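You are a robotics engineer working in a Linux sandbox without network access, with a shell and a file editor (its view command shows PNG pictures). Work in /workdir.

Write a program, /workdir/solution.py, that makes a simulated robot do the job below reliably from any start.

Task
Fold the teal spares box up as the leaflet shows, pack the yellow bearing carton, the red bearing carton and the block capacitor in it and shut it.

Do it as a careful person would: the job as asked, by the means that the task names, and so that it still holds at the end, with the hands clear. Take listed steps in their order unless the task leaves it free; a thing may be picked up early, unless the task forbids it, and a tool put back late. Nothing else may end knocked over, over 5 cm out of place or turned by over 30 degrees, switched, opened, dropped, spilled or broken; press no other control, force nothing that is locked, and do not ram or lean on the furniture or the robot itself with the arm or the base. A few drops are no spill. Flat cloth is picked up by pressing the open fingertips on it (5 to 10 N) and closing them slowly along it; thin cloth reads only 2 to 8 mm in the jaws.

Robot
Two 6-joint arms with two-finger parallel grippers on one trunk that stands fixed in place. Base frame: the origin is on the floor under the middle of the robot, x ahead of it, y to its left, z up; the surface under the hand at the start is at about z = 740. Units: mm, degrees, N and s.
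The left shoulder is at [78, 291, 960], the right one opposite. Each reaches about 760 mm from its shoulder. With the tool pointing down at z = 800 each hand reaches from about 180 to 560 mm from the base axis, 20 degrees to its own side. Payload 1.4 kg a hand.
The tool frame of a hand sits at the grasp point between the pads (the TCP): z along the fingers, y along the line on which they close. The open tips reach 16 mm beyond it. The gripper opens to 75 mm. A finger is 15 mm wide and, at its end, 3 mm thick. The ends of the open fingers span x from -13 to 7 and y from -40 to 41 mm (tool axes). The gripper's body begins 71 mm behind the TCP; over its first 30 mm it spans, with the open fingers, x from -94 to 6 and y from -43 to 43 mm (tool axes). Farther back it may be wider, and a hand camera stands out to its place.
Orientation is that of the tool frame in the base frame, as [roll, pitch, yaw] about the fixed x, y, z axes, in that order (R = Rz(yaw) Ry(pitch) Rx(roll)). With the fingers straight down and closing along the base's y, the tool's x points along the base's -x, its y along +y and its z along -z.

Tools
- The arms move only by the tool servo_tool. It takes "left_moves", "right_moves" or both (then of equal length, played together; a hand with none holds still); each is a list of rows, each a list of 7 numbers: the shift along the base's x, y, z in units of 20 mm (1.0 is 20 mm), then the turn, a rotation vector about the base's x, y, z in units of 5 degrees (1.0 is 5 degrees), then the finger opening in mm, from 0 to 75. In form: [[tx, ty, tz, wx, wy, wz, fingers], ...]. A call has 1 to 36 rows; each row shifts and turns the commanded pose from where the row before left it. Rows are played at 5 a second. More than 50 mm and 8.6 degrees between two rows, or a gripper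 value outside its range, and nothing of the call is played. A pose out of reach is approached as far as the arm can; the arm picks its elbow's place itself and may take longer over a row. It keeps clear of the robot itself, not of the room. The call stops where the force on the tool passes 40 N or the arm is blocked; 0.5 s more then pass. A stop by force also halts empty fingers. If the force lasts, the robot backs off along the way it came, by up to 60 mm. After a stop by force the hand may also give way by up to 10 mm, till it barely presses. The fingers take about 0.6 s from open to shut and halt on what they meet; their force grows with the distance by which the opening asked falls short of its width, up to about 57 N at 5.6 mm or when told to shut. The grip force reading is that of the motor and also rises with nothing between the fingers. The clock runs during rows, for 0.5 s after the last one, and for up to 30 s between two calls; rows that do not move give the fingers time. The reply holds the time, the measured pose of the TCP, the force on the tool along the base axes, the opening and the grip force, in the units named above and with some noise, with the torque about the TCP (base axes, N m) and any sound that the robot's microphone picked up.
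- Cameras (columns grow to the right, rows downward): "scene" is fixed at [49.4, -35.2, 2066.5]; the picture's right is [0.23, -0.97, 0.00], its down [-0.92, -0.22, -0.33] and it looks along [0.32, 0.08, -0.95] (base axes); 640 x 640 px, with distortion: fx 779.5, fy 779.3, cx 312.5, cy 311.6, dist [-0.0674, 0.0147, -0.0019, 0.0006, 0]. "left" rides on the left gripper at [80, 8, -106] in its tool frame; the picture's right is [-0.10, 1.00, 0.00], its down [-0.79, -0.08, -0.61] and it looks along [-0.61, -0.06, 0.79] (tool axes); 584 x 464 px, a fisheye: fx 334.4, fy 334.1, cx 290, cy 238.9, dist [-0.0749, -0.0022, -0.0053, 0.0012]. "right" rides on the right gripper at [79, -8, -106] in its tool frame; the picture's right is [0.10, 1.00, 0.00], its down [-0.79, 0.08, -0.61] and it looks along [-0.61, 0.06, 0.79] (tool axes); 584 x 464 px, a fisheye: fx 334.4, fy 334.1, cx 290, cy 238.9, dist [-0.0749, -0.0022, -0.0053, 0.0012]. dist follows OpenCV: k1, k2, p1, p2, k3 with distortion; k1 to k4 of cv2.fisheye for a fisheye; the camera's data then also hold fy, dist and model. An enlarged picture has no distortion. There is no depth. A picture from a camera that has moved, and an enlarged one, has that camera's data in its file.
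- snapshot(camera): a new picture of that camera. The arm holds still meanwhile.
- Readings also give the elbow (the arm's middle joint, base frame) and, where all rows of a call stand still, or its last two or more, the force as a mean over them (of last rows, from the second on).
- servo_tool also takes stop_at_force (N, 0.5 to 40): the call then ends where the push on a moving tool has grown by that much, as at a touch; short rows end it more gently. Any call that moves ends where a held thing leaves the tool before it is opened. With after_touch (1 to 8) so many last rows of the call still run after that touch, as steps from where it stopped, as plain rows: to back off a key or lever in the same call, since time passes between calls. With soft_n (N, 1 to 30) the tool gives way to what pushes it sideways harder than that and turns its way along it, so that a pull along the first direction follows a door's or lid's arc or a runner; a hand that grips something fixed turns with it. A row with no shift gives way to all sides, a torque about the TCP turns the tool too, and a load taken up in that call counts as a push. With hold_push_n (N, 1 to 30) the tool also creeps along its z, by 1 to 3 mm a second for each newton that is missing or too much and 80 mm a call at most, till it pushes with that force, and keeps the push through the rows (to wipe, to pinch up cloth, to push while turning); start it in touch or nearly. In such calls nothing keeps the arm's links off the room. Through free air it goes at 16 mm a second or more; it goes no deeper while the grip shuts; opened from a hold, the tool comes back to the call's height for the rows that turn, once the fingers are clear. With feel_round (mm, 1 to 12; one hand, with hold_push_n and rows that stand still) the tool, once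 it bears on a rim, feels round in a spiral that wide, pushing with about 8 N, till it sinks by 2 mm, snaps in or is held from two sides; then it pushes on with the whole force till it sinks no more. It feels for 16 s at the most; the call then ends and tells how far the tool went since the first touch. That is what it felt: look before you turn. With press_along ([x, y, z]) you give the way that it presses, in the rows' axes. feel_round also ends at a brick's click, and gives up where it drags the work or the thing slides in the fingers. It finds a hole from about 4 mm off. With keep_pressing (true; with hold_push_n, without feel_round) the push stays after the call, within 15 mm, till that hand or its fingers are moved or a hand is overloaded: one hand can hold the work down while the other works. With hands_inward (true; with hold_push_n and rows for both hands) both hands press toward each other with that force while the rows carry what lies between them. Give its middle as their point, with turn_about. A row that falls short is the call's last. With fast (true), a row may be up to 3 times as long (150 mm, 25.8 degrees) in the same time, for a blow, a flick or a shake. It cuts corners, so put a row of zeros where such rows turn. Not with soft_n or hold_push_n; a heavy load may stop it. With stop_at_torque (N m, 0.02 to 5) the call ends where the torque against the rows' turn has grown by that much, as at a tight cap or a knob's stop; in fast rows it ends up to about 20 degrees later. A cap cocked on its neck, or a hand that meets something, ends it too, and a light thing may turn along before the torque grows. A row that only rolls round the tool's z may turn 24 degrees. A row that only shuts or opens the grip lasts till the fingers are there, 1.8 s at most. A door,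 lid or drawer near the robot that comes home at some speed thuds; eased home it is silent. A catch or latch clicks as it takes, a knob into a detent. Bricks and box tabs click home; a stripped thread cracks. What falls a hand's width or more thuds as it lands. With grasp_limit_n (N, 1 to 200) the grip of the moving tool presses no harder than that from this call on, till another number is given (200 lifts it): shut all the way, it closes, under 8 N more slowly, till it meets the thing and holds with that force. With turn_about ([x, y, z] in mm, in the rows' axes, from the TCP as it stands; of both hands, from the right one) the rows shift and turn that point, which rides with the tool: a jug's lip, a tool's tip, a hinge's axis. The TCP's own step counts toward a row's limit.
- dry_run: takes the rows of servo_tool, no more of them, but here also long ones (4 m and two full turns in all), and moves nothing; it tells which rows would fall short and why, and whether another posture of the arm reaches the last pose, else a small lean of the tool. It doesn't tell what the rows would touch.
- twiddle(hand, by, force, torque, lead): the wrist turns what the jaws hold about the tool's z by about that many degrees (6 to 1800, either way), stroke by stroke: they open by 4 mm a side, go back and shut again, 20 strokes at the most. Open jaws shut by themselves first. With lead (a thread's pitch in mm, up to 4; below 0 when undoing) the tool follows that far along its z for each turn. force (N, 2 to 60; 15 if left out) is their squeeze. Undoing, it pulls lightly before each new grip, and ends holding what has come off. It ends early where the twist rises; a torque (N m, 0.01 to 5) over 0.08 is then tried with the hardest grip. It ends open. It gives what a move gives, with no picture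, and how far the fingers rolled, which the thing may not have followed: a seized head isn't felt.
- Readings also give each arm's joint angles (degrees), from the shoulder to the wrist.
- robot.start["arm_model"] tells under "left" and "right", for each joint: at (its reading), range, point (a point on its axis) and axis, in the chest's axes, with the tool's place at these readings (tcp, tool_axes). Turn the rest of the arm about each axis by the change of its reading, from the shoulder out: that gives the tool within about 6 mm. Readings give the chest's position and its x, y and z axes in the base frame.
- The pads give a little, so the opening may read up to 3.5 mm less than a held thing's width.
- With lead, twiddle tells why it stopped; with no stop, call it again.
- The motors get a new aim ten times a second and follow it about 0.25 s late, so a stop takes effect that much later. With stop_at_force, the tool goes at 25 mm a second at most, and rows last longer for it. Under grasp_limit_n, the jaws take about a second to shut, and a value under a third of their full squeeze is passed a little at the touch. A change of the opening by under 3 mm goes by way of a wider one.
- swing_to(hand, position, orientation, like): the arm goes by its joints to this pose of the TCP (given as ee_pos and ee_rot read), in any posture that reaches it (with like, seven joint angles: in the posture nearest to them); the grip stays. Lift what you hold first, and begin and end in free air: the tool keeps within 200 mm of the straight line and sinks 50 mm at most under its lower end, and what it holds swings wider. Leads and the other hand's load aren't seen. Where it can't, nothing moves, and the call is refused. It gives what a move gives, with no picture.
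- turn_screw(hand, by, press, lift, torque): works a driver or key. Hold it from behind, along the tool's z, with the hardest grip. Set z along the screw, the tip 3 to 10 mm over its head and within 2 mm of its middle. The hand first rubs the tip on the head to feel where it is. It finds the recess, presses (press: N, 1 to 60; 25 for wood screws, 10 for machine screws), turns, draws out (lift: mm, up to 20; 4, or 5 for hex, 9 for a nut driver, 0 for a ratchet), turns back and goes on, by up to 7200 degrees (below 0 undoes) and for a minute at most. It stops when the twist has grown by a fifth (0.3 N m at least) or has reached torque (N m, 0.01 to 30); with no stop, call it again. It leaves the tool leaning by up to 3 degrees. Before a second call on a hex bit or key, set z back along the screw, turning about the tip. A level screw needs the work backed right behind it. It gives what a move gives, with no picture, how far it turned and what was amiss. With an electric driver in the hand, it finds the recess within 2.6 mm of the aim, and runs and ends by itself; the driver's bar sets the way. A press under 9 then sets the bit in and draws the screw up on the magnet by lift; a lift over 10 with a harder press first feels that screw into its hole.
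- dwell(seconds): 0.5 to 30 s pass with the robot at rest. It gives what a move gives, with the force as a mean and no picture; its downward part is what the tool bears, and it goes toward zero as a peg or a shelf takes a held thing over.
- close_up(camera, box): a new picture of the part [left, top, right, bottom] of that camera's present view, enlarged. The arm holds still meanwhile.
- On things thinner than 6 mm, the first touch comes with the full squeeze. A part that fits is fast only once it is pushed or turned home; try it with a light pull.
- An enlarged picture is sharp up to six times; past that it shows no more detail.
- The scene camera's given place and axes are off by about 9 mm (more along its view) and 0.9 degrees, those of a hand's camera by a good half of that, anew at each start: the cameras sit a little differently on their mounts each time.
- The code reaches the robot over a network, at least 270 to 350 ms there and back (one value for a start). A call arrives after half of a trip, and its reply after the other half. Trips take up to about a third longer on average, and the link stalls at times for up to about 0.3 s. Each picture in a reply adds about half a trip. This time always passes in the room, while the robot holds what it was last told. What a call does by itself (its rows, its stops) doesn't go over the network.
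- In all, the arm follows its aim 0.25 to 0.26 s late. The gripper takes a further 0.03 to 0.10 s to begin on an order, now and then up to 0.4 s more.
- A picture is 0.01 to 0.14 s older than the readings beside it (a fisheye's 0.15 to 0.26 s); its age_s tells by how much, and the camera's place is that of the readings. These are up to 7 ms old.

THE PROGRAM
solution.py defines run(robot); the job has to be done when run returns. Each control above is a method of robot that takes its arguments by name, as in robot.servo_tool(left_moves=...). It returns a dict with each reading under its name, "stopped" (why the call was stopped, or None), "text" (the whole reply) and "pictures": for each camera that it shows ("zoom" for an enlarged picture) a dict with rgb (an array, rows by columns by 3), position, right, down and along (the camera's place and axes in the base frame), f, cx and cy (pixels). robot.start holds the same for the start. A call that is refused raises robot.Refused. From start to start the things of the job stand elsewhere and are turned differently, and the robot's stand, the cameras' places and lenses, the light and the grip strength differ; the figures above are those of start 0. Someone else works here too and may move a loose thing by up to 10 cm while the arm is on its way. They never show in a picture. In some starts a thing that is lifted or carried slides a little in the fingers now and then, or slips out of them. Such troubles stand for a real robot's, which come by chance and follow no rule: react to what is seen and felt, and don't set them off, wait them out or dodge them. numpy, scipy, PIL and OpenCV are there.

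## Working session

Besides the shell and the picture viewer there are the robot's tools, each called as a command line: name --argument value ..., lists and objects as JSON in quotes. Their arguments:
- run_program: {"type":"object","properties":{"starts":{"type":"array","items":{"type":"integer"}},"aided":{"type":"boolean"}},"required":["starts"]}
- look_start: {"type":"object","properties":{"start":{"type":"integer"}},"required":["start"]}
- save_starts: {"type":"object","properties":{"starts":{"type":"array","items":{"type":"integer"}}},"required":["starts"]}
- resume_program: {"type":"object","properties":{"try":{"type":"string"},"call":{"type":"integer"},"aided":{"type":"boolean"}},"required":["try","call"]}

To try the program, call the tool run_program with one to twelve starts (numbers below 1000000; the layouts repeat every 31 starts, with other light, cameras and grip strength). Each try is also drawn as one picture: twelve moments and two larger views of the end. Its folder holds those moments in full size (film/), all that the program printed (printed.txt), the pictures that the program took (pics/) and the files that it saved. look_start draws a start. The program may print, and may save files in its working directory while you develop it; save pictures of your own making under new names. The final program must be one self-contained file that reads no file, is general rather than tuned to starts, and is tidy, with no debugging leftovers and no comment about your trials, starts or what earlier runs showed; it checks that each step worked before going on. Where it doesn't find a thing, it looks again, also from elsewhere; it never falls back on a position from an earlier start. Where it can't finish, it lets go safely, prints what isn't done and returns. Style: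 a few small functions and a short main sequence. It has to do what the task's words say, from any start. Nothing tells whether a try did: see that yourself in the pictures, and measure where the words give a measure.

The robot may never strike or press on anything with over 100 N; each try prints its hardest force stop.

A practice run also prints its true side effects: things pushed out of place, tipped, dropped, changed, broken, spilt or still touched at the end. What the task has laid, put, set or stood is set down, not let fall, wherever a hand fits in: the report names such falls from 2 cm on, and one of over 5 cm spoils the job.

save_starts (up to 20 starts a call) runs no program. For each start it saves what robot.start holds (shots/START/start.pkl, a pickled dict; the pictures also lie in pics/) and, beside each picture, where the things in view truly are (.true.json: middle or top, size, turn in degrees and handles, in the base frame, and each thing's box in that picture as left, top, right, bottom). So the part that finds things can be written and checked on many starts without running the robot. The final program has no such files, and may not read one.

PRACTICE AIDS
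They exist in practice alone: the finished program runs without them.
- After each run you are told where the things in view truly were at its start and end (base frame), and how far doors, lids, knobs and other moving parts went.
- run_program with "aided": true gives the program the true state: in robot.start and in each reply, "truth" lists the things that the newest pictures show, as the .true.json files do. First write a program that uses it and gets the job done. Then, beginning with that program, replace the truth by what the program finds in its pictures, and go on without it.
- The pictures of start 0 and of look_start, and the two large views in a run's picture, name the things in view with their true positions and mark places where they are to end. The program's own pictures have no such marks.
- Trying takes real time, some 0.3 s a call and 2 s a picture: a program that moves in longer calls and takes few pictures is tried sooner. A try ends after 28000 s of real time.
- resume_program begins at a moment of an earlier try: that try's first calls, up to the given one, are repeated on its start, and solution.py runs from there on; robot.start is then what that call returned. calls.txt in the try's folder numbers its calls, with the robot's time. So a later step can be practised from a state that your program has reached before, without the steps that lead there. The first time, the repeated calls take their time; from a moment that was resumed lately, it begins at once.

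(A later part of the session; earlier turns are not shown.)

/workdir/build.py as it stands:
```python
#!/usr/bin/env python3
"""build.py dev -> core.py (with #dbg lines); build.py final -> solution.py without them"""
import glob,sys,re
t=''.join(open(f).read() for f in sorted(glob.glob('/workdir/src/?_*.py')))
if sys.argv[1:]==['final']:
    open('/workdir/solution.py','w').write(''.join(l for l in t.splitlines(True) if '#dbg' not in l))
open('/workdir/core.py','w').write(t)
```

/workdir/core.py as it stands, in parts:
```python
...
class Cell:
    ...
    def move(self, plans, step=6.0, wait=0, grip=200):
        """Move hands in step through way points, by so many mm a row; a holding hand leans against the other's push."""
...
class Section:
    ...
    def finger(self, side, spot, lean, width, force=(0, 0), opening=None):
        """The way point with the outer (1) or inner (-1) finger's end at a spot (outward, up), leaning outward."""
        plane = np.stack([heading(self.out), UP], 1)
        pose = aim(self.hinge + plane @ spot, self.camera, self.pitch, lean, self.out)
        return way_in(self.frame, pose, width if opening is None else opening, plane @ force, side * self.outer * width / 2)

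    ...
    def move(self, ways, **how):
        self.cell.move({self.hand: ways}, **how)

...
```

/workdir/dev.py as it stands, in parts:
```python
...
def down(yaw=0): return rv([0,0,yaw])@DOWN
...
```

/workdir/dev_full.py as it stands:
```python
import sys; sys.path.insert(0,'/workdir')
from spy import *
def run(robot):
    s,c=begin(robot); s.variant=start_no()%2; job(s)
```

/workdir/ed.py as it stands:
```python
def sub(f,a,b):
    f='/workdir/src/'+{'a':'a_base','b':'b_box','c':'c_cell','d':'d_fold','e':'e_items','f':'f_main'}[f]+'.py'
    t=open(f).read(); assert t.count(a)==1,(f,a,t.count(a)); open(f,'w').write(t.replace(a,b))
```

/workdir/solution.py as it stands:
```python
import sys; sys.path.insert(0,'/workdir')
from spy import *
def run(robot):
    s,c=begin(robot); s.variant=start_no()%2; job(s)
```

```bash
cd /workdir && cat src/e_items.py
```

```text
# ---------------------------------------------------------------- the things to pack

# A thing's size, its place on the box's floor and a test of its colour, given as shares of the table's.
Item = namedtuple("Item", "size slot colour")
ITEMS = {
    "yellow bearing carton": Item((40, 40, 17), (-17, -30), lambda r, g, b: (b < 0.74 * r) & (g > 0.72 * r) & (r > 0.3)),
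    "red bearing carton": Item((43, 43, 17), (-17, 30), lambda r, g, b: (g < 0.72 * r) & (r > 0.25)),
    "block capacitor": Item((47, 32, 20), (37, 0), lambda r, g, b: (b > 1.15 * r) & (g < 1.6 * r) & (r < 0.55))}
CUBOID = np.array(list(np.ndindex(2, 2, 2))) - [0.5, 0.5, 0]
FINE = np.stack(np.meshgrid(np.arange(150, 850, 1.5), np.arange(-580, 580, 1.5), [TABLE], indexing="ij"), -1)[:, :, 0]
# Where the left hand looks round from: x, y, height, the camera's heading and the pitch. The right one mirrors it.
LOOKOUTS = [(330, 290, 160, 180, 0), (330, 130, 160, 160, -4), (400, 370, 160, 195, 8), (450, 190, 160, 165, 20)]
PARKING = [(x, y) for x in range(300, 571, 30) for y in range(-390, 391, 30)]
ELBOW_ROOM = 40
PLAY = [(22, 0, 0), (-22, 0, 0), (0, 22, 0), (0, -22, 0)]
LOW, HIGH = 32, 68  # how high things are carried over the table, and over the box's walls


def centroid(outline):
    moments = cv2.moments(outline)
    return np.array([moments["m10"], moments["m01"]]) / moments["m00"]


def match_outline(blob, size, origin):
    """How well a block of a size, seen from origin, can cover a blob on the table's plane, and at what place."""
    def shadow(place):
        corners = carry(on_table(place), CUBOID * size) - origin
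        return cv2.convexHull((origin + corners * (TABLE - origin[2]) / corners[:, 2:])[:, :2].astype("f4"))

    place, matches = np.r_[centroid(blob), 0], []
    for place[2] in range(0, 180, 3):
        place[:2] += centroid(blob) - centroid(shadow(place))
        common = cv2.intersectConvexConvex(blob, shadow(place))[0]
        matches.append((common / (cv2.contourArea(blob) + cv2.contourArea(shadow(place)) - common), *place))
    return max(matches)


def find_item(view, eye, item):
    """The best match (quality, x, y, heading) for a thing in a picture."""
    rgb = cv2.GaussianBlur(view.picture["rgb"].astype("f4"), (0, 0), 0.7)
    coloured = item.colour(*np.moveaxis(rgb / view.table, -1, 0))
    pixels = project(view.picture, eye, FINE)
    mask = cv2.morphologyEx((sample(coloured * view.lit, pixels) > 0.5).astype("u1"), cv2.MORPH_CLOSE, np.ones((5, 5)))
    mask = cv2.morphologyEx(mask, cv2.MORPH_OPEN, np.ones((3, 3)))
    blue = sample(rgb[..., 2], pixels)
    backdrop = sample((view.card | (view.teal < -0.1)) & ~coloured, pixels)
    matches = [(0, 0, 0, 0)]
    for contour in cv2.findContours(mask, cv2.RETR_LIST, cv2.CHAIN_APPROX_SIMPLE)[0]:
        hull = cv2.convexHull(contour)
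        whole = (hull > 0).all() and (hull < np.subtract(mask.shape[::-1], 1)).all()
        if whole and 400 < cv2.contourArea(hull) < 3000 and min(cv2.minAreaRect(hull)[1]) > 14:
            inside = cv2.fillConvexPoly(np.zeros_like(mask), hull, 1)
            around = cv2.dilate(inside, np.ones((15, 15))) > cv2.dilate(inside, np.ones((5, 5)))
            dark, bright = np.percentile(blue[cv2.erode(inside, np.ones((7, 7))) > 0], [15, 95])
            if backdrop[around].mean() > 0.55 and mask[inside > 0].mean() > 0.55 and bright > 1.6 * dark + 10:
                matches.append(match_outline(FINE[hull[:, 0, 1], hull[:, 0, 0], :2].astype("f4"), item.size, eye[:3, 3]))
    return max(matches)


def spot_item(cell, name, hand):
    """Bring a thing's place up to date from a hand's camera; False if it does not show."""
    view = cell.picture(hand)
    quality, *place = find_item(view, cell.box.eye(cell.arms[hand], view), ITEMS[name])
    cell.robot.say("   spot", name, hand, 100 * quality, np.array(place), cell.robot.item(name))  #dbg
    if quality > 0.7:
        cell.items[name] = np.array(place)
    return quality > 0.7


def place_of(cell, name):
    """Where a thing lies; if that is not known, both hands look round for it."""
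    if name in cell.items or any(spot_item(cell, name, hand) for hand in HANDS):
        return cell.items[name]
    for x, y, height, camera, pitch in LOOKOUTS:
        for hand, sign in zip(HANDS, (1, -1)):
            cell.send(hand, Way(aim((x, sign * y, TABLE + height), sign * camera, pitch), OPEN))
            if spot_item(cell, name, hand):
                return cell.items[name]
    raise Trouble(f"the {name} was not found")


def find_items(cell):
    """Note the things that show plainly in the first pictures."""
    views = [(view, cell.box.eye(cell.arms[camera], view) if camera in HANDS else camera_pose(view.picture))
             for camera, view in cell.first_views().items()]
    for name, item in ITEMS.items():
        quality, *place = max(find_item(view, eye, item) for view, eye in views)
        cell.robot.say("   first", name, 100 * quality, np.array(place), cell.robot.item(name))  #dbg
        if quality > 0.78:
            cell.items[name] = np.array(place)


def worth(margin):
    """What a margin of comfort counts: a lack of it much, plenty of it nothing more."""
    return np.minimum(np.minimum(8 * margin - 70, margin), 30)


def gripping(point, camera, pitch):
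    return aim(np.add(point, UP * (3.5 + 6.3 * abs(np.sin(np.radians(pitch))))), camera, pitch)


def locate(cell, name, hand, grip):
    """Look for a thing from above a grip, then from higher up, where glare falls elsewhere, then everywhere."""
    for pose in (shift(UP * 62) @ grip, shift(UP * 100) @ grip @ shift([30, 30, 0])):
        cell.send(hand, Way(pose, OPEN))
        if spot_item(cell, name, hand):
            return
    del cell.items[name]
    place_of(cell, name)


def others(cell, name):
    return np.reshape([place for other, place in cell.items.items() if other != name], (-1, 3))


def best_grip(cell, name, hand, pitch):
    """The merit and the pose of the best grip on a thing, for a hand at a pitch."""
    x, y, angle = place_of(cell, name)
    walls, options = standing(cell.box.shape), []
    for quarter in range(4):
        grip = gripping((x, y, TABLE), angle + 90 * quarter, pitch)
        room = min(min(gap(walls, finger) - 16, gap(others(cell, name), finger) - 38) for finger in carry(grip, [(-4, 38, 0), (-4, -38, 0)]))
        merit = worth(comfort(hand, [grip, shift(UP * 80) @ grip], x + 45).min()) + 2 * min(room, 0)
        options.append((merit + 25 * (quarter % 2) * (ITEMS[name].size[0] != ITEMS[name].size[1]), grip))
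    return max(options, key=lambda option: option[0])


def pick(cell, name, hand, pitch):
    """Look at a thing from near by till it is where it was expected, then grip it."""
    for _ in range(4):
        before, grip = cell.items[name], best_grip(cell, name, hand, pitch)[1]
        locate(cell, name, hand, grip)
        merit, seen = best_grip(cell, name, hand, pitch)
        if merit < -50 and np.linalg.norm((cell.items[name] - before)[:2]) > 25:
            break
        if np.linalg.norm((seen - grip)[:3, 3]) < 18 and np.linalg.norm(turn_between(grip, seen)) < 25:
            way = Way(seen, OPEN)
            cell.move({hand: [raised(way, 50), raised(way, 26)]}, step=14)
            cell.move({hand: [way]}, wait=1)
            cell.carrier = hand
            cell.move({hand: [way._replace(width=0)]}, wait=5, grip=30)
            if not ITEMS[name].size[1] - 7 < cell.arms[hand].width < ITEMS[name].size[0] + 3:
                break
            return
    raise Trouble(f"the {name} was not gripped")


def set_down(cell, name, hand, drop):
    """Carry the held thing low to a pose of the hand, lower it till it rests and let go."""
    arm, walls, frame = cell.arms[hand], standing(cell.box.shape), cell.box.frame
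    width = arm.width
    del cell.items[name]
    ways = route(hand, arm.way, Way(shift(UP * (TABLE + LOW - drop[2, 3])) @ drop, 0), TABLE + LOW)
    cell.move({hand: [raised(way, np.interp(gap(walls, way.pose[:3, 3]), [75, 120], [HIGH - LOW, 0])) for way in ways]}, step=30, wait=1, grip=30)
    if panel_at(carry(np.linalg.inv(frame), drop[:3, 3])) == NAMES.index("floor"):
        with suppress(Trouble):
            drop = cell.sight(hand) @ np.linalg.inv(frame) @ drop
    way = Way(drop, 0)
    cell.move({hand: [raised(way, 18)]}, step=12, grip=30)
    cell.move({hand: [way, way._replace(push=np.r_[-3 * UP, 0, 0, 0])]}, step=4, wait=2, grip=30)
    if arm.width < width - 8:
        raise Trouble(f"the {name} slipped out of the fingers")
    cell.carrier = None
    cell.items[name] = np.r_[drop[:2, 3], np.degrees(np.arctan2(drop[1, 1], drop[0, 1]))]
    way = way._replace(width=width + 13)
    cell.move({hand: [way, way, way, raised(way, 25), raised(way, 62)]}, step=12)
    locate(cell, name, hand, drop)


def plan_move(cell, name, drops, pitches):
    """The merit, hand, pitch and pose for the best of some drops, each a merit, a point and the camera's heading by hand."""
    options = []
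    for hand in HANDS:
        for pitch in pitches:
            poses = np.array([gripping(point, cameras[hand], pitch) for _, point, cameras in drops])
            from_other = np.abs(poses[:, 1, 3] - SHOULDERS[other_hand(hand)][1]) - 160
            merits = worth(np.minimum(comfort(hand, poses), from_other)) + [merit for merit, _, _ in drops]
            options.append((merits.max() + best_grip(cell, name, hand, pitch)[0] - abs(pitch) / 3, hand, pitch, poses[merits.argmax()]))
    return max(options, key=lambda option: option[0])


def move_item(cell, name, plan):
    merit, hand, pitch, drop = plan
    cell.robot.say("move", name, hand, pitch, merit, drop[:3, 3])  #dbg
    pick(cell, name, hand, pitch)
    set_down(cell, name, hand, drop)


def spare_reach(point):
    """By how much a point lies within easy reach of an arm."""
    return 540 - gap(np.array(list(SHOULDERS.values())), point)


def parking_merit(cell, name, swept, point):
    """How free a point is of the blank's way and of the other things, and how well a hand reaches it."""
    room = min(gap(swept, point), gap(others(cell, name), point) - 25)
    return min(room - ELBOW_ROOM, spare_reach(point) / 2, 25)


def park(cell, name, swept):
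    """Put a thing where it is out of the way and in easy reach."""
    drops = []
    for point in PARKING:
        cameras = {hand: np.degrees(np.arctan2(*(shoulder[:2] - point)[::-1])) for hand, shoulder in SHOULDERS.items()}
        merit = 2 * parking_merit(cell, name, swept, point) - np.linalg.norm(place_of(cell, name)[:2] - point) / 15
        drops.append((merit, (*point, TABLE), cameras))
    move_item(cell, name, plan_move(cell, name, drops, (-24, -12, 0, 15, 28, 40, 48)))


def clear_way(cell, places):
    """Park the things that lie where the blank goes on its way to some places, or too far off to be packed from there."""
    def in_the_way(name):
        point = place_of(cell, name)
        return gap(swept, point) < ELBOW_ROOM or spare_reach(point) < 0

    legs = [slide_path(*leg)[::2] for leg in zip([cell.box.place, *places], places)]
    swept = swept_by(np.concatenate(legs + [places + play for play in PLAY]))
    for name in [name for name in ITEMS if in_the_way(name)]:
        persist(cell, lambda: park(cell, name, swept), lambda: not in_the_way(name))


def packed(cell, name):
    """Whether a thing lies in the box, clear of where the flap and the wings go."""
    corners = carry(np.linalg.inv(cell.box.frame) @ on_table(place_of(cell, name)), CUBOID * ITEMS[name].size)
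    return -52 < corners[:, 0].min() and corners[:, 0].max() < 74 and np.abs(corners[:, 1]).max() < 70


def put_in(cell, name):
    """Put a thing in the box, by way of a better place if it lies awkwardly."""
    def plan():
        cameras = {"left": cell.box.shape[2] + 180, "right": cell.box.shape[2]}
        return plan_move(cell, name, [(0, carry(cell.box.frame, (*ITEMS[name].slot, CARD)), cameras)], (10, 22))

    if spare_reach(place_of(cell, name)) < 0 or plan()[0] < -60:
        park(cell, name, swept_by([cell.box.place]))
    move_item(cell, name, plan())
```

```bash
cd /workdir && cat src/b_box.py
```

```text
# ---------------------------------------------------------------- the box

# A panel hangs on its parent by a crease through the point hinge and lies toward the heading out.
Panel = namedtuple("Panel", "parent hinge out outline")


def both_halves(half):
    return half + [(x, -y) for x, y in half[::-1]]


def blank_panels():
    panels = {
        "floor": Panel(None, (0, 0), 0, both_halves([(71.5, 76.5), (-71.5, 76.5)])),
        "front wall": Panel("floor", (-71.5, 0), 180, both_halves([(-71.5, 77.8), (-119.6, 77.8)])),
        "wall top": Panel("front wall", (-119.6, 0), 180, both_halves([(-119.6, 73.6), (-126.5, 73.6)])),
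        "inner wall": Panel("wall top", (-126.5, 0), 180, both_halves(
            [(-126.5, 73.5), (-173, 70.7), (-173, 61), (-175.7, 59), (-175.7, 25), (-173, 23)])),
        "back wall": Panel("floor", (71.5, 0), 0, both_halves([(119.7, 77.8), (71.5, 77.8)])),
        "lid": Panel("back wall", (119.7, 0), 0, both_halves([(252.7, 72), (119.7, 72)])),
        "flap": Panel("lid", (252.7, 0), 0, both_halves([(293, 55.5), (252.7, 66.5)]))}
    for side, sign in (("left", 1), ("right", -1)):
        for name, parent, hinge, out, outline in (
                ("side", "floor", (0, 76.5), 90, [(68.2, 76.5), (68.2, 124.5), (-68.2, 124.5), (-68.2, 76.5)]),
                ("front ear", side + " side", (-68.2, 100), 180,
                 [(-68.2, 122.7), (-108, 122.7), (-127.8, 112.3), (-127.8, 79.4), (-68.2, 79.4)]),
                ("back ear", side + " side", (68.2, 100), 0,
                 [(68.2, 79.4), (123.3, 79.4), (123.3, 112.3), (104.5, 122.7), (68.2, 122.7)]),
                ("wing", "lid", (200, 72), 90,
                 [(245, 72), (231, 111.7), (170, 111.7), (146, 98), (133, 87), (127.5, 79), (126, 72)])):
            panels[f"{side} {name}"] = Panel(parent, (hinge[0], sign * hinge[1]), sign * out,
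                                             [(x, sign * y) for x, y in outline[::sign]])
    return panels


PANELS = blank_panels()
NAMES = list(PANELS)
STRIP = ("front wall", "wall top", "inner wall")
MAP_CORNER = np.array([-200, -150])


def panel_map():
    """The number of the panel at each half millimetre of the flat blank."""
    numbers = np.full((600, 1040), -1, np.int32)
    for number, panel in enumerate(PANELS.values()):
        cv2.fillPoly(numbers, [np.rint((np.array(panel.outline) - MAP_CORNER) * 2).astype("i4")], number)
    return numbers


PANEL_MAP = panel_map()


def panel_at(points):
    cells = np.rint(np.clip((points[..., :2] - MAP_CORNER) * 2, 0, [1039, 599])).astype(int)
    return PANEL_MAP[cells[..., 1], cells[..., 0]]


def rim_points():
    """Points along the panels' edges: their panels, places and outward normals, and if the edge is a cut one."""
    rim = []
    for number, panel in enumerate(PANELS.values()):
        corners = np.c_[panel.outline, np.full(len(panel.outline), CARD / 2)]
        for first, second in zip(corners, np.roll(corners, -1, 0)):
            length = np.linalg.norm(second - first)
            along = (second - first) / length
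            rim += [(number, first + along * far, np.cross(along, UP)) for far in np.arange(4, length - 3, 5)]
    numbers, points, normals = map(np.array, zip(*rim))
    return numbers, points, normals, panel_at(points + 0.8 * normals) < 0


RIM_PANELS, RIM_POINTS, RIM_NORMALS, RIM_CUT = rim_points()
OUTLINES = [np.linspace(corners, np.roll(corners, -1, 0), 10, endpoint=False, axis=1).reshape(-1, 3)
            for corners in (np.pad(panel.outline, ((0, 0), (0, 1))) for panel in PANELS.values())]


def panel_poses(shape):
    """The poses that take each panel from the flat blank to its place. A shape is x, y, heading and the creases' angles."""
    poses = {None: on_table(shape[:3])}
    for (name, panel), angle in zip(PANELS.items(), [0, *shape[3:]]):
        poses[name] = poses[panel.parent] @ turn(heading(panel.out - 90) * angle, (*panel.hinge, CARD / 2))
    return np.array([poses[name] for name in NAMES])


def first_hit(poses, origin, points):
    """Where the lines from origin through points first meet the card, as a share of the way to the points."""
    nearest = np.full(points.shape[:-1], np.inf)
    for number, back in enumerate(np.linalg.inv(poses)):
        start = carry(back, origin)
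        rays = carry(back, points) - start
        share = (CARD * (start[2] > CARD / 2) - start[2]) / (rays[..., 2] + 1e-9)
        meets = (share > 0) & (panel_at(start + share[..., None] * rays) == number)
        nearest = np.where(meets, np.minimum(nearest, share), nearest)
    return nearest


def rim_in_space(poses, origin, lift=CARD / 2):
    """The rim points, lifted on to those faces of the card that look toward origin, with the edges' and the faces' normals."""
    poses = poses[RIM_PANELS]
    points = np.einsum("kij,kj->ki", poses[:, :3, :3], RIM_POINTS) + poses[:, :3, 3]
    faces = poses[:, :3, 2]
    points += faces * np.sign(((origin - points) * faces).sum(1))[:, None] * lift
    return points, np.einsum("kij,kj->ki", poses[:, :3, :3], RIM_NORMALS), faces


class View:
    """A picture, made ready for finding the card's edges in it."""

    def __init__(self, picture):
        self.picture = picture
        rgb = picture["rgb"].astype("f4")
        self.teal = tealness(rgb)
        self.level = rgb[..., 1] + rgb[..., 2] - 2 * rgb[..., 0]
        self.lit = (cv2.erode(cv2.dilate(rgb.max(-1), np.ones((5, 5))), np.ones((17, 17))) > 6).astype("f4")
        self.card = (self.teal > 0.2) & (self.lit > 0)
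        self.table = np.median(rgb[(self.teal < -0.08) & (self.lit > 0)], 0)
        gaudy = ((rgb.min(-1) < 0.45 * rgb[..., 0]) & (self.teal < 0)).astype("u1")
        cartons = cv2.dilate(cv2.erode(gaudy, np.ones((5, 5))), np.ones((35, 35))) > 0
        self.bare = (self.teal < -0.1) & (rgb.sum(-1) > 0.4 * self.table.sum()) & ~cartons

    def rim(self, shape, eye):
        """The rim points that should show as an edge: their numbers, pixels and outward directions."""
        poses, origin = panel_poses(shape), eye[:3, 3]
        points, normals, faces = rim_in_space(poses, origin)
        pixels = project(self.picture, eye, points)
        along = project(self.picture, eye, points + np.cross(normals, faces)) - pixels
        across = along[:, ::-1] * [1, -1] / (np.linalg.norm(along, axis=1)[:, None] + 1e-9)
        across *= np.sign(((project(self.picture, eye, points + normals) - pixels) * across).sum(1))[:, None]
        sight = (origin - points) / np.linalg.norm(origin - points, axis=1)[:, None]
        beyond = normals - sight * (normals * sight).sum(1)[:, None]
        beyond /= np.linalg.norm(beyond, axis=1)[:, None]
        free = np.isinf(first_hit(poses, origin, points + 2.5 * beyond))
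        striped = RIM_CUT & ((normals * sight).sum(1) > 0.55) & (points[:, 2] > TABLE + 10)
        shown = (free | striped) & (first_hit(poses, origin, points) > 0.98) & (sample(self.lit, pixels) > 0.9)
        return np.nonzero(shown)[0], pixels[shown], across[shown]

    def edges(self, pixels, across, reach):
        """How far out from each pixel the teal ends, and whether such an end was found."""
        steps = np.arange(-reach - 6, reach + 6.1, 0.5)
        lines = pixels[:, None] + steps[:, None] * across[:, None]
        aside = across[:, None, ::-1] * [2, -2]
        teal, level = (sum(sample(image, lines + k * aside) for k in (-1, 0, 1)) / 3 for image in (self.teal, self.level))
        ends = (teal[:, 6:-18] > 0.18) & (np.minimum(teal[:, 17:-7], teal[:, 22:-2]) < -0.04)
        drop = np.where(ends, level[:, 8:-16] - level[:, 16:-8], 0) / (1 + np.abs(steps[12:-12]) / reach)
        best = drop.argmax(1) + 12
        near = np.take_along_axis(level, best[:, None] + np.arange(-6, 7), 1)
        inside, outside = near[:, :2].mean(1)[:, None], near[:, -2:].mean(1)[:, None]
        filled = np.clip((near - outside) / (inside - outside + 1e-6), 0, 1).sum(1)
        return steps[best] + (filled - 6.5) / 2, drop.max(1, initial=0) > 8

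    def drawing(self, shape, eye):
        """Where the picture should show the panels' teal faces, and where their brown cut edges."""
        poses, origin = panel_poses(shape), eye[:3, 3]
        drawn = np.zeros(self.teal.shape, "u1")
        for pose, outline in zip(poses, OUTLINES):
            for face in (0, CARD):
                cv2.fillPoly(drawn, [np.rint(project(self.picture, eye, carry(pose, outline + face * UP))).astype("i4")], 1)
        points, normals, faces = rim_in_space(poses, origin, 0)
        cut = RIM_CUT & (((origin - points) * normals).sum(1) > 0) & (first_hit(poses, origin, points + normals) > 0.98)
        strips = [points + along * np.cross(normals, faces) + up * faces for along, up in [(3, 1.4), (-3, 1.4), (-3, -1.4), (3, -1.4)]]
        for strip in project(self.picture, eye, np.stack(strips, 1)[cut]):
            cv2.fillConvexPoly(drawn, np.rint(strip).astype("i4"), 2)
        return (drawn == 1).astype("u1"), drawn == 2

    def compare(self, shape, eye):
        """The pixels that are teal as they should be, and those that plainly have the wrong colour."""
        faces, cuts = self.drawing(shape, eye)
        near = cv2.dilate(faces, np.ones((71, 71))) > cv2.dilate(faces, np.ones((5, 5)))
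        wrong = (self.card & near & ~cuts) | (self.bare & (cv2.erode(faces, np.ones((5, 5))) > 0))
        return self.card & (faces > 0), wrong | (cuts & (cv2.erode(self.card.astype("u1"), np.ones((7, 7))) > 0))


TABLE_COLOUR = np.array([1.19, 1.03, 0.78])
CELL = 4.0
GROUND = np.stack(np.meshgrid(np.arange(80, 900, CELL), np.arange(-560, 560, CELL), [TABLE], indexing="ij"), -1)[:, :, 0]


def colour_gains(picture):
    """The gains that take a camera's colour cast off, judged by the table: the brightest of what lies before the robot."""
    pixels = project(picture, camera_pose(picture), GROUND[50:125, 40:240].reshape(-1, 3))
    rgb = np.stack([sample(picture["rgb"][..., colour].astype("f4"), pixels) for colour in range(3)], 1)
    rgb = rgb[rgb.min(1) > 5]
    table = np.median(rgb[rgb.sum(1).argsort()][len(rgb) * 60 // 100:len(rgb) * 85 // 100], 0)
    return TABLE_COLOUR * table.mean() / table


def balanced(picture, gains):
    return {**picture, "rgb": np.clip(np.rint(picture["rgb"] * gains), 0, 255).astype("u1")}


def search_box(views, shape, turns):
    """The place (x, y, heading) at which the box best covers the teal in some (view, eye) pairs."""
    votes = 0
    for view, eye in views:
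        pixels = project(view.picture, eye, GROUND)
        teal = sample(view.teal, pixels) * sample(view.lit, pixels)
        votes = votes + 1.0 * (teal > 0.2) - 1.0 * (teal < -0.1)
    span = np.arange(-320, 321, CELL)
    patch = np.stack(np.meshgrid(span, span, [0], indexing="ij"), -1)[:, :, 0] + [shape[0], shape[1], TABLE]
    cover = np.isfinite(first_hit(panel_poses(shape), views[0][1][:3, 3], patch)).astype("f4")
    stamp = 2 * cover - cv2.dilate(cover, np.ones((11, 11)))
    middle = len(span) // 2
    votes = np.pad(np.clip(votes, -1, 1).astype("f4"), middle)
    best = []
    for angle in turns:
        turned = cv2.warpAffine(stamp, cv2.getRotationMatrix2D((middle, middle), float(angle), 1), stamp.shape)
        score, cell = cv2.minMaxLoc(cv2.matchTemplate(votes, turned, cv2.TM_CCORR))[1::2]
        best.append((score, *GROUND[cell[1], cell[0], :2], shape[2] + angle))
    return np.array(max(best)[1:])


def standing(shape):
    """The points of the rim that stand above the table."""
    rim = rim_in_space(panel_poses(shape), UP)[0]
    return rim[rim[:, 2] > TABLE + 14]


def gap(points, point):
    """How far, on the table's plane, a point is from the nearest of some points."""
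    return np.linalg.norm(points[:, :2] - point[:2], axis=1).min(initial=999)


def reset(state, cover, index, value, spread):
    state[index] = value
    cover[index, :] = cover[:, index] = 0
    cover[index, index] = np.square(spread)


def likely_angles(name):
    """The shapes that a panel, with those that are worked along with it, may be left in."""
    if name == "front wall":
        strips = [(0, 0, 0), (3, 3, 14), (15, 8, 20), (35, 10, 22), (25, 52, 62), (50, 30, 30), (52, 52, 62), (89, 80, 100)]
        return [dict(zip(STRIP, angles)) for angles in strips]
    if name == "lid":
        lids = [(0, 0, 62), (14, 3, 62), *product((28, 46, 62, 76), (10, 40, 56), [62]), (85, 68, 62), (87, 80, 80), (89, 91, 87)]
        return [dict(zip(("back wall", name, "flap"), angles)) for angles in lids]
    return [{name: angle} for angle in (0, 14, 32, 50, 68, 86, 102) if name in PANELS]


Fit = namedtuple("Fit", "cost surprise mismatch edges guess state cover")


class Tracker:
    """A Kalman filter for the arms' joint offsets and the box's shape, fed by the hand cameras."""

    def __init__(self, arms):
        self.state = np.zeros(15 + len(NAMES) - 1)
        self.cover = np.diag(np.r_[[2.5] * 12, 30, 30, 5, [0.2] * (len(NAMES) - 1)] ** 2)
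        self.shape = self.state[12:]
        self.guesses = []
        for number, arm in enumerate(arms.values()):
            arm.offsets = self.state[6 * number:6 * number + 6]

    @property
    def place(self):
        return self.shape[:3].copy()

    @property
    def frame(self):
        return on_table(self.shape)

    def angle(self, name):
        return self.shape[2 + NAMES.index(name)]

    def expect_place(self, place, spread=(30, 30, 10)):
        reset(self.state, self.cover, [12, 13, 14], place, spread)

    def expect_angle(self, name, angle, spread=8.0):
        reset(self.state, self.cover, 14 + NAMES.index(name), angle, spread)

    def eye(self, arm, view, state=None):
        """Where the camera truly was when it took a picture."""
        first = 6 * HANDS.index(arm.name)
        offsets = (self.state if state is None else state)[first:first + 6]
        joints = solve(arm.name, camera_pose(view.picture) @ np.linalg.inv(arm.lens))
        return chain(arm.name, joints + offsets)[6] @ arm.mount @ arm.lens

    def fit(self, arm, view, guess, search, moved):
        """Explain a picture's edges from a guess of some angles, perhaps searching for the box and taking it as moved."""
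        expected, cover = self.state.copy(), self.cover.copy()
        for name, angle in guess.items():
            reset(expected, cover, 14 + NAMES.index(name), angle, 8)
        state = expected.copy()
        if search:
            state[12:15] = search_box([(view, self.eye(arm, view))], state[12:], np.arange(-60, 61, 3))
        if moved:
            reset(expected, cover, [12, 13, 14], state[12:15], [30, 30, 10])
        first = 6 * HANDS.index(arm.name)
        drift = np.r_[np.zeros(12), 1.0, 1.0, 0.4, np.where(np.abs(state[15:]) > 3, 1.0, 0.1)]
        drift[first:first + 6] = 0.15
        prior = np.linalg.inv(cover + np.diag(drift ** 2))

        def pixels_at(state, numbers):
            eye = self.eye(arm, view, state)
            return project(view.picture, eye, rim_in_space(panel_poses(state[12:]), eye[:3, 3])[0][numbers])

        for reach in (30,) * search + (20, 10, 5, 3, 3):
            numbers, pixels, across = view.rim(state[12:], self.eye(arm, view, state))
            miss, found = view.edges(pixels, across, reach)
            slopes = np.zeros((len(numbers), len(state)))
            for index in np.nonzero(drift > 0.1)[0]:
                nudged = state + 0.01 * (np.arange(len(state)) == index)
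                slopes[:, index] = np.clip(((pixels_at(nudged, numbers) - pixels) * across).sum(1) / 0.01, -30, 30)
            noise, step = max(reach / 4, 1.0), np.zeros(len(state))
            for _ in range(6):
                weights = found * np.where(RIM_CUT[numbers], 1, 0.1) / (noise ** 2 + (miss - slopes @ step) ** 2)
                information = prior + slopes.T @ (weights[:, None] * slopes)
                step = np.linalg.solve(information, prior @ (expected - state) + slopes.T @ (weights * miss))
            state += step
        right, wrong = np.sum(view.compare(state[12:], self.eye(arm, view, state)), (1, 2))
        surprise = (state - expected) @ prior @ (state - expected) / 2 + 8 * moved
        return Fit(wrong / 40 + surprise + 8 * len(guess) ** 0.5, surprise, wrong / (right + 1), found.sum(), guess, state,
                   np.linalg.inv(information))

    def rivals(self, arm, view, state):
        """The guesses that would best mend what a state leaves unexplained in a picture."""
        eye = self.eye(arm, view, state)
        wrong, gains = view.compare(state[12:], eye)[1], []
        for guess in self.guesses if wrong.sum() > 250 else []:
            shape = [*state[12:15], *(guess.get(name, angle) for name, angle in zip(NAMES[1:], state[15:]))]
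            other = view.compare(shape, eye)[1]
            gains.append(((wrong > other).sum() - 0.3 * (other > wrong).sum(), guess))
        return [guess for gain, guess in sorted(gains, key=lambda pair: -pair[0])[:3] if gain > 120]

    def explain(self, arm, view, *how):
        """Fit a picture as expected, then with other angles for as long as that helps."""
        best = self.fit(arm, view, {}, *how)
        for _ in range(3):
            fits = [self.fit(arm, view, {**best.guess, **guess}, *how) for guess in self.rivals(arm, view, best.state)]
            if all(fit.cost > best.cost - 1 for fit in fits):
                break
            best = min(fits, key=lambda fit: fit.cost)
        return best

    def update(self, arm, view):
        """Take in a picture, going on from whichever explanation of it fits best."""
        fits = []
        for search, moved in ((False, False), (True, False), (True, True)):
            fits.append(self.explain(arm, view, search, moved))
            best = min(fits, key=lambda fit: fit.cost)
            if best.edges > 60 and best.mismatch < 0.03 and best.surprise < 16:
                break
        self.best, self.last = best, (int(best.edges), round(100 * float(best.mismatch), 1), [round(fit.cost) for fit in fits] + list(best.guess.values()))  #dbg
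        if best.edges < 30 or best.mismatch > 0.25:
            raise Trouble("the box does not show as expected")
        self.state[:], self.cover = best.state, best.cover
```

```bash
cd /workdir && cp -r src tmp/src_ctx13 && python3 - <<'E'
from ed import sub
sub('d','''    if work.cell.robot.variant:  #dbg
        work.move([work.finger(0, (1, 22), -22, 0, (0, -9))], wait=3, grip=20)  #dbg
        work.move([work.finger(0, (-1, 22), -12, 0, (0, -6))], wait=1, grip=12)  #dbg
    else:  #dbg
      work.move([work.finger(0, (-1, 22), -14, 0, (0, -20))], wait=4, grip=12)
''','''    work.move([work.finger(0, (1, 22), -22, 0, (0, -9))], wait=3, grip=20)
    work.move([work.finger(0, (-1, 22), -12, 0, (0, -6))], wait=1, grip=12)
''')
sub('d','"""Squeeze the rolled wall till its tabs stand in their slots, and press its top down till they click home."""','"""Squeeze and rock the rolled wall till its tabs click into their slots, and press its top down."""')
E
./build.py && cp dev_full.py solution.py && python3 -c "import core"
```

```text
(no output)
```

run_program --starts '[136,137,138,139,140,141,142,143,144,145,146,147]' --aided true

```text
start 136: the program ran to its end; ended at 1018 s after 418 calls; force stops 0; side effects: none; picture: runs/042_start136/film.png
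truly, at the start (base frame, mm): teal spares box middle [463.0, 41.0, 741.0], turned -120.0 degrees; bearing carton middle [507.0, 311.0, 748.0], turned 147.0 degrees; teal spares box inside top [465.0, 40.0, 743.0], turned -120.0 degrees; bearing carton middle [501.0, 194.0, 748.0], turned -38.0 degrees; block capacitor middle [284.0, -86.0, 750.0], turned -68.0 degrees; teal spares box right front ear middle [329.0, 3.0, 741.0], turned to -0.0 degrees (shut 90.0, open 0.0); teal spares box right side middle [413.0, -46.0, 741.0], turned to -0.0 degrees (shut 90.0, open 0.0); teal spares box wall top middle [357.0, 103.0, 741.0], turned to -0.0 degrees (shut 90.0, open 0.0); teal spares box inner wall middle [334.0, 117.0, 741.0], turned to 0.0 degrees (shut 90.0, open 0.0); teal spares box front wall middle [381.0, 89.0, 741.0], turned to -0.0 degrees (shut 90.0, open 0.0); teal spares box left front ear middle [430.0, 177.0, 741.0], turned to -0.0 degrees (shut 90.0, open 0.0); teal spares box right back ear middle [495.0, -94.0, 741.0], turned to 0.0 degrees (shut 90.0, open 0.0); teal spares box back wall middle [546.0, -7.0, 741.0], turned to -0.0 degrees (shut 90.0, open 0.0); teal spares box left side middle [514.0, 128.0, 741.0], turned to -0.0 degrees (shut 90.0, open 0.0); teal spares box right lid wing middle [581.0, -132.0, 741.0], turned to 0.0 degrees (shut 90.0, open 0.0); teal spares box left back ear middle [596.0, 80.0, 741.0], turned to 0.0 degrees (shut 90.0, open 0.0)
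truly, at the end (base frame, mm): teal spares box middle [371.0, 77.0, 741.0], turned -176.0 degrees; teal spares box inside top [371.0, 75.0, 743.0], turned -176.0 degrees; bearing carton middle [394.0, 96.0, 751.0], turned 94.0 degrees; teal spares box wall top middle [366.0, 145.0, 790.0], turned to 81.3 degrees (shut 90.0, open 0.0); teal spares box front wall middle [365.0, 148.0, 766.0], turned to 89.5 degrees (shut 90.0, open 0.0); teal spares box inner wall middle [366.0, 141.0, 767.0], turned to 97.7 degrees (shut 90.0, open 0.0); teal spares box lid flap middle [366.0, 137.0, 766.0], turned to 85.4 degrees (shut 90.0, open 0.0); teal spares box left front ear middle [413.0, 148.0, 766.0], turned to 89.6 degrees (shut 90.0, open 0.0); teal spares box lid middle [371.0, 70.0, 787.0], turned to 94.3 degrees (shut 90.0, open 0.0); teal spares box right side middle [294.0, 71.0, 766.0], turned to 89.5 degrees (shut 90.0, open 0.0); teal spares box right lid wing middle [300.0, 67.0, 769.0], turned to 94.2 degrees (shut 90.0, open 0.0); teal spares box left side middle [447.0, 82.0, 766.0], turned to 89.5 degrees (shut 90.0, open 0.0); teal spares box left lid wing middle [442.0, 77.0, 769.0], turned to 93.7 degrees (shut 90.0, open 0.0); teal spares box right back ear middle [326.0, 5.0, 766.0], turned to 89.4 degrees (shut 90.0, open 0.0); teal spares box back wall middle [376.0, 4.0, 766.0], turned to 87.5 degrees (shut 90.0, open 0.0); teal spares box left back ear middle [425.0, 12.0, 766.0], turned to 89.5 degrees (shut 90.0, open 0.0)
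truly, parts that move: teal spares box right front ear turns from 90 (shut) to 0 (open) degrees: -0 at the start, -18 to 155.5 on the way, 89.6 at the end; teal spares box right side turns from 90 (shut) to 0 (open) degrees: -0 at the start, -0.1 to 142.5 on the way, 89.5 at the end; teal spares box wall top turns from 90 (shut) to 0 (open) degrees: -0 at the start, -0.2 to 97.8 on the way, 81.3 at the end; teal spares box inner wall turns from 90 (shut) to 0 (open) degrees: 0 at the start, 0 to 111.2 on the way, 97.7 at the end; teal spares box front wall turns from 90 (shut) to 0 (open) degrees: -0 at the start, -1.7 to 90.7 on the way, 89.5 at the end; teal spares box left front ear turns from 90 (shut) to 0 (open) degrees: -0 at the start, -23.4 to 152.4 on the way, 89.6 at the end; teal spares box right back ear turns from 90 (shut) to 0 (open) degrees: 0 at the start, -17.9 to 155.7 on the way, 89.4 at the end; teal spares box back wall turns from 90 (shut) to 0 (open) degrees: -0 at the start, -4.5 to 90.5 on the way, 87.5 at the end

start 137: the program ran to its end; ended at 1056 s after 435 calls; force stops 0; side effects: none; picture: runs/042_start137/film.png
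truly, at the start (base frame, mm): teal spares box middle [425.0, -50.0, 741.0], turned -100.0 degrees; bearing carton middle [650.0, 260.0, 748.0], turned -152.0 degrees; teal spares box inside top [426.0, -50.0, 743.0], turned -100.0 degrees; bearing carton middle [395.0, 227.0, 748.0], turned -174.0 degrees; block capacitor middle [459.0, -247.0, 750.0], turned -63.0 degrees; teal spares box right front ear middle [311.0, -132.0, 741.0], turned to -0.0 degrees (shut 90.0, open 0.0); teal spares box front wall middle [330.0, -33.0, 741.0], turned to -0.0 degrees (shut 90.0, open 0.0); teal spares box wall top middle [303.0, -28.0, 741.0], turned to -0.0 degrees (shut 90.0, open 0.0); teal spares box right side middle [407.0, -149.0, 741.0], turned to -0.0 degrees (shut 90.0, open 0.0); teal spares box inner wall middle [277.0, -24.0, 741.0], turned to 0.0 degrees (shut 90.0, open 0.0); teal spares box left front ear middle [346.0, 66.0, 741.0], turned to -0.0 degrees (shut 90.0, open 0.0); teal spares box right back ear middle [501.0, -165.0, 741.0], turned to 0.0 degrees (shut 90.0, open 0.0); teal spares box back wall middle [519.0, -66.0, 741.0], turned to -0.0 degrees (shut 90.0, open 0.0); teal spares box left side middle [442.0, 50.0, 741.0], turned to -0.0 degrees (shut 90.0, open 0.0); teal spares box left back ear middle [536.0, 33.0, 741.0], turned to 0.0 degrees (shut 90.0, open 0.0); teal spares box right lid wing middle [595.0, -171.0, 741.0], turned to 0.0 degrees (shut 90.0, open 0.0)
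truly, at the end (base frame, mm): teal spares box middle [369.0, 79.0, 741.0], turned -175.0 degrees; bearing carton middle [338.0, 98.0, 751.0], turned 95.0 degrees; teal spares box wall top middle [362.0, 148.0, 790.0], turned to 82.0 degrees (shut 90.0, open 0.0); teal spares box lid flap middle [363.0, 138.0, 799.0], turned to 92.4 degrees (shut 90.0, open 0.0); teal spares box front wall middle [362.0, 151.0, 766.0], turned to 89.4 degrees (shut 90.0, open 0.0); teal spares box inner wall middle [363.0, 144.0, 767.0], turned to 97.0 degrees (shut 90.0, open 0.0); teal spares box lid middle [370.0, 70.0, 804.0], turned to 81.2 degrees (shut 90.0, open 0.0); teal spares box right lid wing middle [298.0, 70.0, 787.0], turned to 92.5 degrees (shut 90.0, open 0.0); teal spares box right side middle [292.0, 72.0, 766.0], turned to 89.4 degrees (shut 90.0, open 0.0); teal spares box left lid wing middle [440.0, 83.0, 787.0], turned to 92.3 degrees (shut 90.0, open 0.0); teal spares box left side middle [445.0, 86.0, 766.0], turned to 89.0 degrees (shut 90.0, open 0.0); teal spares box right back ear middle [325.0, 7.0, 766.0], turned to 89.3 degrees (shut 90.0, open 0.0); teal spares box back wall middle [375.0, 6.0, 766.0], turned to 86.2 degrees (shut 90.0, open 0.0); teal spares box left back ear middle [425.0, 16.0, 766.0], turned to 89.3 degrees (shut 90.0, open 0.0)
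truly, parts that move: teal spares box right front ear turns from 90 (shut) to 0 (open) degrees: -0 at the start, -21.3 to 155.2 on the way, 89.6 at the end; teal spares box front wall turns from 90 (shut) to 0 (open) degrees: -0 at the start, -3.3 to 90.6 on the way, 89.4 at the end; teal spares box wall top turns from 90 (shut) to 0 (open) degrees: -0 at the start, -0.3 to 97.6 on the way, 82 at the end; teal spares box right side turns from 90 (shut) to 0 (open) degrees: -0 at the start, -0.1 to 143.7 on the way, 89.4 at the end; teal spares box inner wall turns from 90 (shut) to 0 (open) degrees: 0 at the start, 0 to 111.4 on the way, 97 at the end; teal spares box left front ear turns from 90 (shut) to 0 (open) degrees: -0 at the start, -27.9 to 154.1 on the way, 89.6 at the end; teal spares box right back ear turns from 90 (shut) to 0 (open) degrees: 0 at the start, -19.4 to 155.7 on the way, 89.3 at the end; teal spares box back wall turns from 90 (shut) to 0 (open) degrees: -0 at the start, -2.3 to 90.5 on the way, 86.2 at the end

start 138: the program ran to its end; ended at 1009 s after 429 calls; force stops 0; side effects: none; picture: runs/042_start138/film.png
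truly, at the start (base frame, mm): teal spares box middle [415.0, -161.0, 741.0], turned -137.0 degrees; bearing carton middle [527.0, 192.0, 748.0], turned -44.0 degrees; teal spares box inside top [416.0, -162.0, 743.0], turned -137.0 degrees; bearing carton middle [427.0, 266.0, 748.0], turned 34.0 degrees; block capacitor middle [395.0, -395.0, 750.0], turned -140.0 degrees; teal spares box right side middle [341.0, -230.0, 741.0], turned to -0.0 degrees (shut 90.0, open 0.0); teal spares box right front ear middle [275.0, -158.0, 741.0], turned to -0.0 degrees (shut 90.0, open 0.0); teal spares box right back ear middle [406.0, -299.0, 741.0], turned to 0.0 degrees (shut 90.0, open 0.0); teal spares box front wall middle [349.0, -91.0, 741.0], turned to -0.0 degrees (shut 90.0, open 0.0); teal spares box inner wall middle [312.0, -51.0, 741.0], turned to 0.0 degrees (shut 90.0, open 0.0); teal spares box left front ear middle [422.0, -21.0, 741.0], turned to -0.0 degrees (shut 90.0, open 0.0); teal spares box wall top middle [331.0, -71.0, 741.0], turned to -0.0 degrees (shut 90.0, open 0.0); teal spares box back wall middle [480.0, -231.0, 741.0], turned to -0.0 degrees (shut 90.0, open 0.0); teal spares box right lid wing middle [478.0, -361.0, 741.0], turned to 0.0 degrees (shut 90.0, open 0.0); teal spares box left side middle [488.0, -92.0, 741.0], turned to -0.0 degrees (shut 90.0, open 0.0); teal spares box lid middle [542.0, -297.0, 741.0], turned to 0.0 degrees (shut 90.0, open 0.0)
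truly, at the end (base frame, mm): teal spares box middle [349.0, 91.0, 741.0], turned -173.0 degrees; teal spares box inside top [349.0, 89.0, 743.0], turned -173.0 degrees; teal spares box wall top middle [341.0, 159.0, 790.0], turned to 86.8 degrees (shut 90.0, open 0.0); teal spares box front wall middle [341.0, 162.0, 766.0], turned to 89.4 degrees (shut 90.0, open 0.0); teal spares box inner wall middle [342.0, 155.0, 766.0], turned to 92.3 degrees (shut 90.0, open 0.0); teal spares box lid flap middle [342.0, 151.0, 766.0], turned to 85.5 degrees (shut 90.0, open 0.0); teal spares box left front ear middle [388.0, 164.0, 766.0], turned to 89.6 degrees (shut 90.0, open 0.0); teal spares box lid middle [350.0, 84.0, 787.0], turned to 94.2 degrees (shut 90.0, open 0.0); teal spares box right side middle [273.0, 82.0, 766.0], turned to 89.5 degrees (shut 90.0, open 0.0); teal spares box right lid wing middle [279.0, 78.0, 769.0], turned to 92.4 degrees (shut 90.0, open 0.0); teal spares box left side middle [425.0, 100.0, 766.0], turned to 90.0 degrees (shut 90.0, open 0.0); teal spares box left lid wing middle [420.0, 95.0, 769.0], turned to 93.5 degrees (shut 90.0, open 0.0); teal spares box right back ear middle [308.0, 17.0, 766.0], turned to 89.6 degrees (shut 90.0, open 0.0); teal spares box back wall middle [358.0, 19.0, 766.0], turned to 87.5 degrees (shut 90.0, open 0.0); teal spares box left back ear middle [406.0, 29.0, 765.0], turned to 89.4 degrees (shut 90.0, open 0.0); box leaflet middle [759.0, 232.0, 873.0], turned -89.0 degrees
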